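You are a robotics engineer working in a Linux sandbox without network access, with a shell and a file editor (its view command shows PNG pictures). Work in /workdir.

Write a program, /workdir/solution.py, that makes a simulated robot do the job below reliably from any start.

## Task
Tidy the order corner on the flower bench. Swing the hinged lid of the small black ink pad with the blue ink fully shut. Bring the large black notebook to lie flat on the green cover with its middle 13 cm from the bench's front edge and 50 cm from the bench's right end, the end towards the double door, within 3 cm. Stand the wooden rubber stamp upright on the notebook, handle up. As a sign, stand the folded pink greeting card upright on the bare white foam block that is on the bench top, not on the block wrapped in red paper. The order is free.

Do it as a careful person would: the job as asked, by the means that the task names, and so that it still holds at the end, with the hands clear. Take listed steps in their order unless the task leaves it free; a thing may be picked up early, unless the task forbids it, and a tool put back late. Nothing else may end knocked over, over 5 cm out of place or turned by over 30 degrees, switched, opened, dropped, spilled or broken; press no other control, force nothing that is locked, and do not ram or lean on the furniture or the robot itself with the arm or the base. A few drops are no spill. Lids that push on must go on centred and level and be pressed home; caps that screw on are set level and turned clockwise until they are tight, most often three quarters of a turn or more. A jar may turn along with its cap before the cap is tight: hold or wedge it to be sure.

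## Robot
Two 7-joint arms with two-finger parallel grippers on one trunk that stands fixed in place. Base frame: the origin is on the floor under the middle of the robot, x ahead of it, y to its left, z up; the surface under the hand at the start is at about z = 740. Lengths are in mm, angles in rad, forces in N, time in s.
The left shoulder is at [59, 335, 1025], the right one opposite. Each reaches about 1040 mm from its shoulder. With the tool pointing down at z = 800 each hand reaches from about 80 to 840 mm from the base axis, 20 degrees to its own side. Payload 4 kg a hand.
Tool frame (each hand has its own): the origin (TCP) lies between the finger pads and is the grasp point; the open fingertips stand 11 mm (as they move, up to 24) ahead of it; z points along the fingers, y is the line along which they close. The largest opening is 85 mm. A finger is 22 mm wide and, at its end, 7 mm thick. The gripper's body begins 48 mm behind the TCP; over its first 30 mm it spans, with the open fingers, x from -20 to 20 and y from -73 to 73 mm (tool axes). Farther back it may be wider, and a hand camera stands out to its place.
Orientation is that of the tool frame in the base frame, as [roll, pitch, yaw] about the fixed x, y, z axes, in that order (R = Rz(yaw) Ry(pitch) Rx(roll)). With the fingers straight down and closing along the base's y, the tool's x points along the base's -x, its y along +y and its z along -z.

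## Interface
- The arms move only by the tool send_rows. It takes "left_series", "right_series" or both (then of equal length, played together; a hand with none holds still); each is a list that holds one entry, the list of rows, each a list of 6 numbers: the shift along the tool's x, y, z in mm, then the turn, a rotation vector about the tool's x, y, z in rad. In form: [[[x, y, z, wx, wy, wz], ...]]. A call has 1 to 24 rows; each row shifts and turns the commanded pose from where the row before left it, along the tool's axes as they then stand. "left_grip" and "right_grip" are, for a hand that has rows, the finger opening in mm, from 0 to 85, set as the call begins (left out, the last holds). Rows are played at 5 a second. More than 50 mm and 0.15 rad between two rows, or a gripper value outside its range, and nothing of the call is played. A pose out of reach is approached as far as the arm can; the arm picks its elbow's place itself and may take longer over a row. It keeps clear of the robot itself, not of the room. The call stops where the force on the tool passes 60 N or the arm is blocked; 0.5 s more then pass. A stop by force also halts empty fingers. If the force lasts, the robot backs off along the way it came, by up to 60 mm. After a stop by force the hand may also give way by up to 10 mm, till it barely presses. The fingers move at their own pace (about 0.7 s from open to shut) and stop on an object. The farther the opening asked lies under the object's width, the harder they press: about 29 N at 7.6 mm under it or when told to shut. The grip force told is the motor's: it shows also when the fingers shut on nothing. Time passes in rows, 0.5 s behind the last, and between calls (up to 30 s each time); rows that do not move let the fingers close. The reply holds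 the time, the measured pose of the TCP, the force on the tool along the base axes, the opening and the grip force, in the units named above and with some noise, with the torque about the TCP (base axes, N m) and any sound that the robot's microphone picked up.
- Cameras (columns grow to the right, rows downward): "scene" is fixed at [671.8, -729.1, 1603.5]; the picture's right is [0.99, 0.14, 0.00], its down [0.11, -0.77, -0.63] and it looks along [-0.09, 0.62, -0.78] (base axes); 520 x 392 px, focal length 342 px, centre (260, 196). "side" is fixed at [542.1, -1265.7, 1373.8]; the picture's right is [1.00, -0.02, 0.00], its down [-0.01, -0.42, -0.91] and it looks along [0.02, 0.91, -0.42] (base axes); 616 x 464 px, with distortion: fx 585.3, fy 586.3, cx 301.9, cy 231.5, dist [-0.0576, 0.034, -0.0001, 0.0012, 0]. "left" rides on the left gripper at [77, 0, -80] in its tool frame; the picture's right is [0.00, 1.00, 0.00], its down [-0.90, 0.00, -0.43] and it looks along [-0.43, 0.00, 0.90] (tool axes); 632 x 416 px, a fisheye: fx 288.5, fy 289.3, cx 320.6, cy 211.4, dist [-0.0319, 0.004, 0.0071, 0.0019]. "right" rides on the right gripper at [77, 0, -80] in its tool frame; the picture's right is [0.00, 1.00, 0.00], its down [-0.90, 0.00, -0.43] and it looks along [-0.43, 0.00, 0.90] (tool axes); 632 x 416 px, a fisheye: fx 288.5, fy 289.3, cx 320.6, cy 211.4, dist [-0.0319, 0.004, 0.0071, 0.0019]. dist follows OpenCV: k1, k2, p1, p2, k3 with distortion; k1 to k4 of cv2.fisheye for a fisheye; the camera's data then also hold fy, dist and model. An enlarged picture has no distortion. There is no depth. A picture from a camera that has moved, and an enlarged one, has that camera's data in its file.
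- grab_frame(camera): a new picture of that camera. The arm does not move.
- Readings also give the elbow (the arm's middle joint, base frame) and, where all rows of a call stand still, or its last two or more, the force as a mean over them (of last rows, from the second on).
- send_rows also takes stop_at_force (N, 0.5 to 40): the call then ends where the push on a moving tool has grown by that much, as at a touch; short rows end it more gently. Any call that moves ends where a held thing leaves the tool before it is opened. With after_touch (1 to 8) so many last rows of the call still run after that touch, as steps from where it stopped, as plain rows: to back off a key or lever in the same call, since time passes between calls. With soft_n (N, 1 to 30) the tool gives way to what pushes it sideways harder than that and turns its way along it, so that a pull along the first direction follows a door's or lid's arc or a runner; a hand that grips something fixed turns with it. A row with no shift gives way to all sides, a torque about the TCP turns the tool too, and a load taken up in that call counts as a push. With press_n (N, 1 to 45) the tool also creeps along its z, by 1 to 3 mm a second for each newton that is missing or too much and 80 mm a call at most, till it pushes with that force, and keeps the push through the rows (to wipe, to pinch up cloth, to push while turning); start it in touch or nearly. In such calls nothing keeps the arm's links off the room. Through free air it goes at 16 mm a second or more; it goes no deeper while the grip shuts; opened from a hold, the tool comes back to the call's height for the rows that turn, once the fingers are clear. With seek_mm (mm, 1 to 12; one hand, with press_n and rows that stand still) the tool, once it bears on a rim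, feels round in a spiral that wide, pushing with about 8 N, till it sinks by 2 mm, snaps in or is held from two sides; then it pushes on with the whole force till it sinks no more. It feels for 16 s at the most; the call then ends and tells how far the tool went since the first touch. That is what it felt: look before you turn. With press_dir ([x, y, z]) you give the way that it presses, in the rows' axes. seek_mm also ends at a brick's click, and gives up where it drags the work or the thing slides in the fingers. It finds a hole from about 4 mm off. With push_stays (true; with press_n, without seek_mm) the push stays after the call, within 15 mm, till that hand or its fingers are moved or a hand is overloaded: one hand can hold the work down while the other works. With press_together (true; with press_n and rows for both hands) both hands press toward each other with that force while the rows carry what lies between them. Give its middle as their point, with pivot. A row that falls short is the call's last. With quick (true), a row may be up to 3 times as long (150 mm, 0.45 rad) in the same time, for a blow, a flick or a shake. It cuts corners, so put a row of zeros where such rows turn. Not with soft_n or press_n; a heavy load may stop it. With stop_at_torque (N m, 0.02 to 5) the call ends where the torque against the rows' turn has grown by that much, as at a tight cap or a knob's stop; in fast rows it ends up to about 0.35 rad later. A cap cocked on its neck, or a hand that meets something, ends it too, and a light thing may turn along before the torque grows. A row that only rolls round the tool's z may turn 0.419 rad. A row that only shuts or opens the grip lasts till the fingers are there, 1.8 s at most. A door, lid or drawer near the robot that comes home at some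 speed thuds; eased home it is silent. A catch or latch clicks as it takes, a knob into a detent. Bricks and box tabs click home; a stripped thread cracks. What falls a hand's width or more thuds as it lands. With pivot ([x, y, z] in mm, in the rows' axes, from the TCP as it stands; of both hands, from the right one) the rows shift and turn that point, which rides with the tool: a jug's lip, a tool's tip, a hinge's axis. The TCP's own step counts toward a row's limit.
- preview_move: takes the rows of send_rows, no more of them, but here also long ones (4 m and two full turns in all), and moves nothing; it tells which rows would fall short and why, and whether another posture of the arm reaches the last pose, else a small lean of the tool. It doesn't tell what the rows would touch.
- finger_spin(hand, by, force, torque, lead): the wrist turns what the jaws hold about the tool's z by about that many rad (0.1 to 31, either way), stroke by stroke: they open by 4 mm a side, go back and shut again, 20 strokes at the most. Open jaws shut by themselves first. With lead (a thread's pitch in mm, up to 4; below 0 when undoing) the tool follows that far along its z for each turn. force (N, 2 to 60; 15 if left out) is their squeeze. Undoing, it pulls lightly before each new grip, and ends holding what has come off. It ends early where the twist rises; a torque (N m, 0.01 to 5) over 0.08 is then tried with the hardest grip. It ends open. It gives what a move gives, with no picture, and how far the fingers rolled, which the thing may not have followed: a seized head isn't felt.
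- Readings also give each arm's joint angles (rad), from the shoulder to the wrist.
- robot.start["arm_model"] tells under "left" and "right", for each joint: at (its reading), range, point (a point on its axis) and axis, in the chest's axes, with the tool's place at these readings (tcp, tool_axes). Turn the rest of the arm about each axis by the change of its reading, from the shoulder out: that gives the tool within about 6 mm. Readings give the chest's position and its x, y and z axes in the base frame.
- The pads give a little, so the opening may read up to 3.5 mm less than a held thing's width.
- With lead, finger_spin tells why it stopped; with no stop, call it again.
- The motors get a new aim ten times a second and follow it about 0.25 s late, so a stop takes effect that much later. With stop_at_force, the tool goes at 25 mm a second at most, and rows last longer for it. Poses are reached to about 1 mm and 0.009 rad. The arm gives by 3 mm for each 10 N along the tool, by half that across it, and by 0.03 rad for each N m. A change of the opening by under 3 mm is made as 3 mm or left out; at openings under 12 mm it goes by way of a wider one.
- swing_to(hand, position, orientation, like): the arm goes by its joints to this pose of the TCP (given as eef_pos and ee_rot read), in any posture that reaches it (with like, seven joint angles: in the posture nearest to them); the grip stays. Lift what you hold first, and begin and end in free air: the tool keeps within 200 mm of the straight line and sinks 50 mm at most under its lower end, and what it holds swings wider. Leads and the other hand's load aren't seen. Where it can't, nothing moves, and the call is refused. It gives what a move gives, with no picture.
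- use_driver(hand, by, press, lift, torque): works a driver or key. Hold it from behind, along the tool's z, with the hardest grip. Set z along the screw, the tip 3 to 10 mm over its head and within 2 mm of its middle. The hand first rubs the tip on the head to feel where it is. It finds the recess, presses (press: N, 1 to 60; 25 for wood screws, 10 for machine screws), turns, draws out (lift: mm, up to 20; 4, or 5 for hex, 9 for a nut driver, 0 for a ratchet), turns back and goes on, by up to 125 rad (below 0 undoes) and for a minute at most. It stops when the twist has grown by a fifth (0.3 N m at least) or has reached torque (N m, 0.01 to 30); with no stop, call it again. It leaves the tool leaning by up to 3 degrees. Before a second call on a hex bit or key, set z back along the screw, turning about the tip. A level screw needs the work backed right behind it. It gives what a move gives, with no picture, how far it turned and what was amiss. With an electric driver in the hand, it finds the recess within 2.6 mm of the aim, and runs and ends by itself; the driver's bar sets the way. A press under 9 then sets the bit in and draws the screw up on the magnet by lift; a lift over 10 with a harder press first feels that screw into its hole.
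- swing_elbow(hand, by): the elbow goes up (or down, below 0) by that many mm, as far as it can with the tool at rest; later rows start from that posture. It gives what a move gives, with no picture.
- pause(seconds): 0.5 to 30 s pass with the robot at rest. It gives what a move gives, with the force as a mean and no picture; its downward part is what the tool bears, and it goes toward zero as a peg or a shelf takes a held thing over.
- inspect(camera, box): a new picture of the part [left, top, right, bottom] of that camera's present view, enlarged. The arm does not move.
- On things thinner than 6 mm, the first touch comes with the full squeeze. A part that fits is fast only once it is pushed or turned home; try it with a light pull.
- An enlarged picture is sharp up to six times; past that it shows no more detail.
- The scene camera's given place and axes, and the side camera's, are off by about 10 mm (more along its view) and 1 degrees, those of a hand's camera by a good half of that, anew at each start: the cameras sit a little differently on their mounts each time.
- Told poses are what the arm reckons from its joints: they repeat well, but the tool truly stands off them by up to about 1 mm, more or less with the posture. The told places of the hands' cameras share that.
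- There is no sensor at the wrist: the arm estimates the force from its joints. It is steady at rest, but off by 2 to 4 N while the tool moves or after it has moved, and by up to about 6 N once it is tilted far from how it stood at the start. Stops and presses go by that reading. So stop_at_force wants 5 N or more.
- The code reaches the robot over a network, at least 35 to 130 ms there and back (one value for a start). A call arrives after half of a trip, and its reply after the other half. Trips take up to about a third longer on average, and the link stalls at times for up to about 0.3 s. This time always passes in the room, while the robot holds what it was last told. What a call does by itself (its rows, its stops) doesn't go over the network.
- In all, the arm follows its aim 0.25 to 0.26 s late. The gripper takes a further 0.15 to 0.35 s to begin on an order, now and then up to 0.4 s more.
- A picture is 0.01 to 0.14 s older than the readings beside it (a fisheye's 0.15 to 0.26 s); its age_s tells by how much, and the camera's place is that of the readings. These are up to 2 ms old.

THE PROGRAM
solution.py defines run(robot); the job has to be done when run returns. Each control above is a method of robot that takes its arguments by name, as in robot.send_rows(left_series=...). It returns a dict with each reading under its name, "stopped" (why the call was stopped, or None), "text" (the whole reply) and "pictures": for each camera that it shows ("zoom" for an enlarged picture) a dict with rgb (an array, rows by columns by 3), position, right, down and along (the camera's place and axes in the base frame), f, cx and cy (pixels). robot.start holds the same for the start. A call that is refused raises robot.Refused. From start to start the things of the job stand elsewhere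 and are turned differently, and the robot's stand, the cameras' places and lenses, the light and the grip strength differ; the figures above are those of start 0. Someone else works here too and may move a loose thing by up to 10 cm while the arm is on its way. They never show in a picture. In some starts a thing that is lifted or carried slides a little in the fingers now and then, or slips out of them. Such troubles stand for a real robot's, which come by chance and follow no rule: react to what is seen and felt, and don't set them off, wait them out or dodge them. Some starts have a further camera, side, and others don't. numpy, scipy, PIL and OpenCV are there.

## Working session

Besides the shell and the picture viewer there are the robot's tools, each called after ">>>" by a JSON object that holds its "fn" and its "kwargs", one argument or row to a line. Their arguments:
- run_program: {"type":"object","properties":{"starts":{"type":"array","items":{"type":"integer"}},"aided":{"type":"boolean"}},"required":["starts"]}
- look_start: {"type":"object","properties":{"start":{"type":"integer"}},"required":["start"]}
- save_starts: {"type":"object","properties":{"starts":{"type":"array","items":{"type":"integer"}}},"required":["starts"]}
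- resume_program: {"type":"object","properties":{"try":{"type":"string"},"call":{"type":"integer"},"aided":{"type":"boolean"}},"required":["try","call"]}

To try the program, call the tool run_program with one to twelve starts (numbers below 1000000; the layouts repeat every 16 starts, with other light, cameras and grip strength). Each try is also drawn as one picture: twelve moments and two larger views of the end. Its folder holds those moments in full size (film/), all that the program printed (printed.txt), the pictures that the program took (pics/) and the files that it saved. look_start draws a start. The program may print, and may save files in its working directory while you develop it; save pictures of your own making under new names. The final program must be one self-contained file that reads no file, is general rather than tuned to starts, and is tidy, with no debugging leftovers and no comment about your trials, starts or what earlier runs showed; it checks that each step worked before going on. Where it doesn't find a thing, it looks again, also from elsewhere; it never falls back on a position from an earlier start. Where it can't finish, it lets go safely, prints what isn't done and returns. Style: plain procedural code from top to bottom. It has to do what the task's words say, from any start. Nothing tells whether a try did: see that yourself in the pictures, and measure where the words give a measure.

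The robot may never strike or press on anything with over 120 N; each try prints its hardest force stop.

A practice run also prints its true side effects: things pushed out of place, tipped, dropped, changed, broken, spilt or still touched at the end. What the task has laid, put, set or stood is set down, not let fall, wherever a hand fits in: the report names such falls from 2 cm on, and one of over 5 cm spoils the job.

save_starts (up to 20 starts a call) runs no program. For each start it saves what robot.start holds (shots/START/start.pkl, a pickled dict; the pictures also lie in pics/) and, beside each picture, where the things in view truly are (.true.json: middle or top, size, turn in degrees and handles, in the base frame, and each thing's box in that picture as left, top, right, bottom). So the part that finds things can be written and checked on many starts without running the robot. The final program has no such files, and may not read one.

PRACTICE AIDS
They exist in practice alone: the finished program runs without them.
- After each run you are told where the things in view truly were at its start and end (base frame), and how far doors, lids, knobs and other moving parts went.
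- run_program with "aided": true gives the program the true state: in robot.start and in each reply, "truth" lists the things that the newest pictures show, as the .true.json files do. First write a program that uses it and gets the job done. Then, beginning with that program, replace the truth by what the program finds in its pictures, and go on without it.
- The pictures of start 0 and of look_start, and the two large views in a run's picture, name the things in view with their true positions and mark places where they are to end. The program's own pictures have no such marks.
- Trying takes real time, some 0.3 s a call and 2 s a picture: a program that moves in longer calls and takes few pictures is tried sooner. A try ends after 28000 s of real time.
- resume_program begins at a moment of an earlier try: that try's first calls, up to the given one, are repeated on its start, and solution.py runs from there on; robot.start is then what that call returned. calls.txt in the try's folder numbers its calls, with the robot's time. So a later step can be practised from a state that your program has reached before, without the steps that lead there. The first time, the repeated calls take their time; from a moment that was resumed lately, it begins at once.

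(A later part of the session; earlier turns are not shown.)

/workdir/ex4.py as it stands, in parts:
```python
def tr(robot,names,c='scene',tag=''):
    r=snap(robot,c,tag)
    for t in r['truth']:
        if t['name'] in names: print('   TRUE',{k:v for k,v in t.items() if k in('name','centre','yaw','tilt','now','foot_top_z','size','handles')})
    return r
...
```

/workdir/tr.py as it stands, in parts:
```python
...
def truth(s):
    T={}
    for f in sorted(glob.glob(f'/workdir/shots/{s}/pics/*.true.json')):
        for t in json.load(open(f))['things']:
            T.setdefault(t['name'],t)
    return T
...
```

```bash
cd /workdir; cat ex4.py; cat lib0.py; cat ex3.py | head -80; cat show.sh; cat mont.py; cat tr.py; python3 -c "
import tr
for s in range(16):
    T=tr.truth(s)
    print(s, [(k[:5], [round(x) for x in v.get('centre',v.get('top',[0]))], round(v.get('yaw',0))) for k,v in T.items() if k[:5] in ('greet','noteb','rubbe','ink p','foam ')])
"
```

```text
def tr(robot,names,c='scene',tag=''):
    r=snap(robot,c,tag)
    for t in r['truth']:
        if t['name'] in names: print('   TRUE',{k:v for k,v in t.items() if k in('name','centre','yaw','tilt','now','foot_top_z','size','handles')})
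    return r
def swing(robot,h,p,R):
    A=mk(robot.start,h); q0=np.array(S[h+'_joint angles']); q=q0.copy(); p0,R0,_,_=fk(A,q)
    w=Rot.from_matrix(R0.T@R).as_rotvec()
    for s in np.linspace(0,1,10): q,e=ik(A,q,p0+s*(np.array(p)-p0),R0@Rot.from_rotvec(s*w).as_matrix())
    t=S['t']
    r=note(robot.swing_to(hand=h,position=[float(v) for v in p],orientation=[float(v) for v in Rot.from_matrix(R).as_euler('xyz')],like=[float(v) for v in q]))
    print('swing %.1fs'%(r['t']-t),h,p,r[h+'_eef_pos'],'\n   like',q.round(3),'\n   got ',r[h+'_joint angles'],[l for l in r['text'].split('\n') if not l.startswith(('left_','right_','t:','chest'))])
def run(robot):
    note(robot.start); LOG.append(('start',robot.start))
    for h,sg,y in(('right',-1,-300),('left',1,170)):
        for x,dy,z,yaw,tilt in [(540,0,980,0,0),(560,0,940,50,0),(520,0,960,110,0),(470,40,940,170,0),(500,-60,1000,0,-20)]:
            swing(robot,h,[x,y+dy*sg,z],tool(sg*yaw,0)@Rot.from_euler('y',-tilt,degrees=True).as_matrix())
            note(robot.pause(seconds=0.5))
            r=snap(robot,h,'cal_'+h)
        swing(robot,h,[450,sg*380 if h=='right' else 200,1050],tool())
    D=tool()
    for f,gap,step,d in [(8,0,10,[-40,-100,0]),(14,0,10,[-30,-80,0]),(5,0,5,[60,0,0]),(10,30,10,[-60,0,0])]:
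        t=thing(tr(robot,['notebook']),'notebook'); c=np.array(t['centre'])
        move(robot,'left',[c[0],c[1],790],D,grip=gap)
        move(robot,'left',[c[0],c[1],765],D,step=3,stop_at_force=6)
        p,_=pose('left')
        move(robot,'left',p+[0,0,-0.01],D,tail=3,press_n=f)
        p,_=pose('left')
        move(robot,'left',p+d,D,step=step,press_n=f,tail=1)
        p,_=pose('left')
        move(robot,'left',p+[0,0,120],D)
        tr(robot,['notebook'],'left','nb')
    dump()
import numpy as np, cv2, pickle, time
from scipy.spatial.transform import Rotation as Rot
S={}
LOG=[]
def note(r):
    S.update({k:v for k,v in r.items() if k not in('pictures',)})
    return r
def pose(h):
    return np.array(S[h+'_eef_pos'],float), Rot.from_euler('xyz',S[h+'_ee_rot']).as_matrix()
def tool(yaw=0.,tilt=0.,roll=0.):
    return (Rot.from_euler('z',yaw,degrees=True)*Rot.from_euler('y',180-tilt,degrees=True)*Rot.from_euler('z',roll,degrees=True)).as_matrix()
def rows_to(p0,R0,p1,R1,step=40,turn=0.12):
    w=Rot.from_matrix(R0.T@R1).as_rotvec(); d=np.array(p1,float)-p0
    n=max(1,int(np.ceil(max(np.linalg.norm(d)/step,np.linalg.norm(w)/turn))))
    out=[];R=R0
    for i in range(n):
        out.append([float(v) for v in np.r_[R.T@d/n,w/n]]); R=R@Rot.from_rotvec(w/n).as_matrix()
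    return out
def move(robot,h,p,R=None,grip=None,step=40,turn=0.12,tail=0,**kw):
    p0,R0=pose(h)
    rows=rows_to(p0,R0,p,R0 if R is None else R,step,turn)+[[0.]*6]*tail
    for i in range(0,len(rows),24):
        a={h+'_series':[rows[i:i+24]]}
        if grip is not None: a[h+'_grip']=float(grip)
        r=note(robot.send_rows(**a,**kw))
        if r['stopped']: break
    p1,R1=pose(h)
    print(f"t={r['t']} {h} to",np.round(p,1),'at',p1,'dR %.3f'%(0 if R is None else np.linalg.norm(Rot.from_matrix(R.T@R1).as_rotvec())),'F',r[h+'_ft_force'],'gap',r[h+'_finger_gap'],r[h+'_grip_force'],'stop',r['stopped'],'pics',list(r.get('pictures',{})), 'q',r[h+'_joint angles'],'elb',r[h+'_elbow'])
    ex=[l for l in r['text'].split('\n') if not l.startswith(('left_','right_','t:','chest'))]
    if ex: print('   TEXT',ex)
    return r
def grip(robot,h,g,n=5):
    r=note(robot.send_rows(**{h+'_series':[[[0.]*6]*n],h+'_grip':float(g)}))
    print('grip',h,g,r[h+'_finger_gap'],r[h+'_grip_force'],r[h+'_ft_force'],r['stopped']); return r
def snap(robot,c,tag='',box=None):
    r=note(robot.grab_frame(camera=c) if box is None else robot.inspect(camera=c,box=[int(b) for b in box]))
    LOG.append((tag,r)); return r
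def thing(r,n):
    return [t for t in r['truth'] if t['name']==n][0]
def dump(name='log.pkl'):
    pickle.dump(LOG,open(name,'wb'))
def tr(robot,names,c='scene',tag=''):
    r=snap(robot,c,tag)
    for t in r['truth']:
        if t['name'] in names: print('   TRUE',{k:v for k,v in t.items() if k in('name','centre','yaw','tilt','now','foot_top_z','size','handles')})
    return r
def run(robot):
    note(robot.start); LOG.append(('start',robot.start))
    r=robot.start
    move(robot,'right',[480,-100,900],tool(0,0))
    for s,z,tilt in [(52,880,0),(85,880,0),(88,890,35),(75,890,-25),(30,890,0)]:
        t=thing(r,'greeting card')
        c=np.array(t['centre'])*[1,1,0]; a=np.radians(t['yaw']); u=np.array([np.cos(a),np.sin(a),0]); n=np.array([np.sin(a),-np.cos(a),0])
        g=c+n*27+u*(s-52.5)+[0,0,z]
        R=tool(t['yaw'],tilt)
        print('=====',s,z,tilt)
        move(robot,'left',g+[0,0,80],R,grip=16)
        move(robot,'left',g,R,step=4,stop_at_force=6)
        grip(robot,'left',0)
        r=tr(robot,['greeting card'],'left')
        snap(robot,'side','z',[250,60,400,200])
        grip(robot,'left',16)
        move(robot,'left',g+[0,0,80],R,step=15)
        r=tr(robot,['greeting card'],'left')
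    dump()
grep -v "joints allow a turn about the tool's z of: \[[-0-9., ]*\]\"\]$" $1/printed.txt | sed -e 's/ pics \[\].*//' -e "s/'size': \[[^]]*\], //" -e 's/: the force on the tool changed.*//' | cut -c1-230
import cv2,numpy as np,sys
def mont(files,out,cols=3,w=632,h=416):
    ims=[]
    for f in files:
        im=cv2.imread(f) if isinstance(f,str) else f
        s=min(w/im.shape[1],h/im.shape[0]); im=cv2.resize(im,None,fx=s,fy=s,interpolation=cv2.INTER_AREA if s<1 else cv2.INTER_CUBIC)
        c=np.zeros((h,w,3),np.uint8); c[:im.shape[0],:im.shape[1]]=im[:h,:w]
        if isinstance(f,str): cv2.putText(c,f.split('/')[-1][:-4],(5,18),0,0.55,(0,255,255),2)
        ims.append(c)
    while len(ims)%cols: ims.append(ims[0]*0)
    cv2.imwrite(out,np.vstack([np.hstack(ims[i:i+cols]) for i in range(0,len(ims),cols)]))
if __name__=='__main__':
    mont(sys.argv[3:],sys.argv[1],int(sys.argv[2]))
import json,pickle,glob,os
def truth(s):
    T={}
    for f in sorted(glob.glob(f'/workdir/shots/{s}/pics/*.true.json')):
        for t in json.load(open(f))['things']:
            T.setdefault(t['name'],t)
    return T
def start(s): return pickle.load(open(f'/workdir/shots/{s}/start.pkl','rb'))
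0 [('ink p', [636, -260, 788], 0), ('noteb', [485, 197, 746], -60), ('rubbe', [636, -507, 779], -19), ('greet', [633, 514, 814], 17), ('foam ', [859, 276, 763], -54), ('ink p', [580, -260, 747], 0)]
1 [('ink p', [636, -260, 788], 0), ('noteb', [515, 41, 746], -60), ('rubbe', [416, -221, 779], -23), ('greet', [458, 361, 814], -50), ('foam ', [859, 276, 763], -54), ('ink p', [580, -260, 747], 0)]
2 [('ink p', [586, -310, 788], 0), ('noteb', [437, 53, 746], -60), ('rubbe', [482, -516, 779], -144), ('greet', [484, 317, 814], -163), ('foam ', [809, 226, 763], -54), ('ink p', [530, -310, 747], 0)]
3 [('ink p', [686, -310, 788], 0), ('noteb', [532, 20, 746], -60), ('rubbe', [707, -517, 779], 144), ('greet', [616, 432, 814], 148), ('foam ', [909, 226, 763], -54), ('ink p', [630, -310, 747], 0)]
4 [('ink p', [636, -260, 788], 0), ('noteb', [477, 113, 746], -60), ('rubbe', [606, -402, 779], 15), ('greet', [441, 337, 814], -123), ('foam ', [859, 276, 763], -54), ('ink p', [580, -260, 747], 0)]
5 [('ink p', [636, -210, 788], 0), ('noteb', [505, 233, 746], -60), ('rubbe', [434, -191, 779], 65), ('greet', [516, 567, 814], -124), ('foam ', [859, 326, 763], -54), ('ink p', [580, -210, 747], 0)]
6 [('ink p', [636, -310, 788], 0), ('noteb', [485, 79, 746], -60), ('rubbe', [623, -458, 779], 151), ('greet', [663, 450, 814], 110), ('foam ', [859, 226, 763], -54), ('ink p', [580, -310, 747], 0)]
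7 [('ink p', [586, -260, 788], 0), ('noteb', [536, 139, 746], -60), ('rubbe', [516, -481, 779], 51), ('greet', [501, 558, 814], -60), ('foam ', [809, 276, 763], -54), ('ink p', [530, -260, 747], 0)]
8 [('ink p', [636, -310, 788], 0), ('noteb', [532, 135, 746], -60), ('rubbe', [434, -259, 779], -112), ('greet', [468, 384, 814], 103), ('foam ', [859, 226, 763], -54), ('ink p', [580, -310, 747], 0)]
9 [('ink p', [586, -260, 788], 0), ('noteb', [519, 29, 746], -60), ('rubbe', [380, -396, 779], -83), ('greet', [497, 500, 814], 114), ('foam ', [809, 276, 763], -54), ('ink p', [530, -260, 747], 0)]
10 [('ink p', [636, -260, 788], 0), ('noteb', [475, 61, 746], -60), ('rubbe', [424, -213, 779], -156), ('greet', [558, 470, 814], 115), ('foam ', [859, 276, 763], -54), ('ink p', [580, -260, 747], 0)]
11 [('ink p', [636, -260, 788], 0), ('noteb', [524, 85, 746], -60), ('rubbe', [540, -472, 779], 22), ('greet', [430, 353, 814], -103), ('foam ', [859, 276, 763], -54), ('ink p', [580, -260, 747], 0)]
12 [('ink p', [636, -260, 788], 0), ('noteb', [586, -58, 746], -60), ('rubbe', [632, -484, 779], 113), ('greet', [446, 219, 814], -134), ('foam ', [859, 276, 763], -54), ('ink p', [580, -260, 747], 0)]
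13 [('ink p', [636, -260, 788], 0), ('noteb', [538, 69, 746], -60), ('rubbe', [640, -359, 779], 146), ('greet', [562, 493, 814], 71), ('foam ', [859, 276, 763], -54), ('ink p', [580, -260, 747], 0)]
14 [('ink p', [586, -260, 788], 0), ('noteb', [520, 132, 746], -60), ('rubbe', [366, -295, 779], 41), ('greet', [557, 433, 814], 75), ('foam ', [809, 276, 763], -54), ('ink p', [530, -260, 747], 0)]
15 [('ink p', [636, -310, 788], 0), ('noteb', [553, 106, 746], -60), ('rubbe', [550, -439, 779], -156), ('greet', [432, 323, 814], -62), ('foam ', [859, 226, 763], -54), ('ink p', [580, -310, 747], 0)]
```

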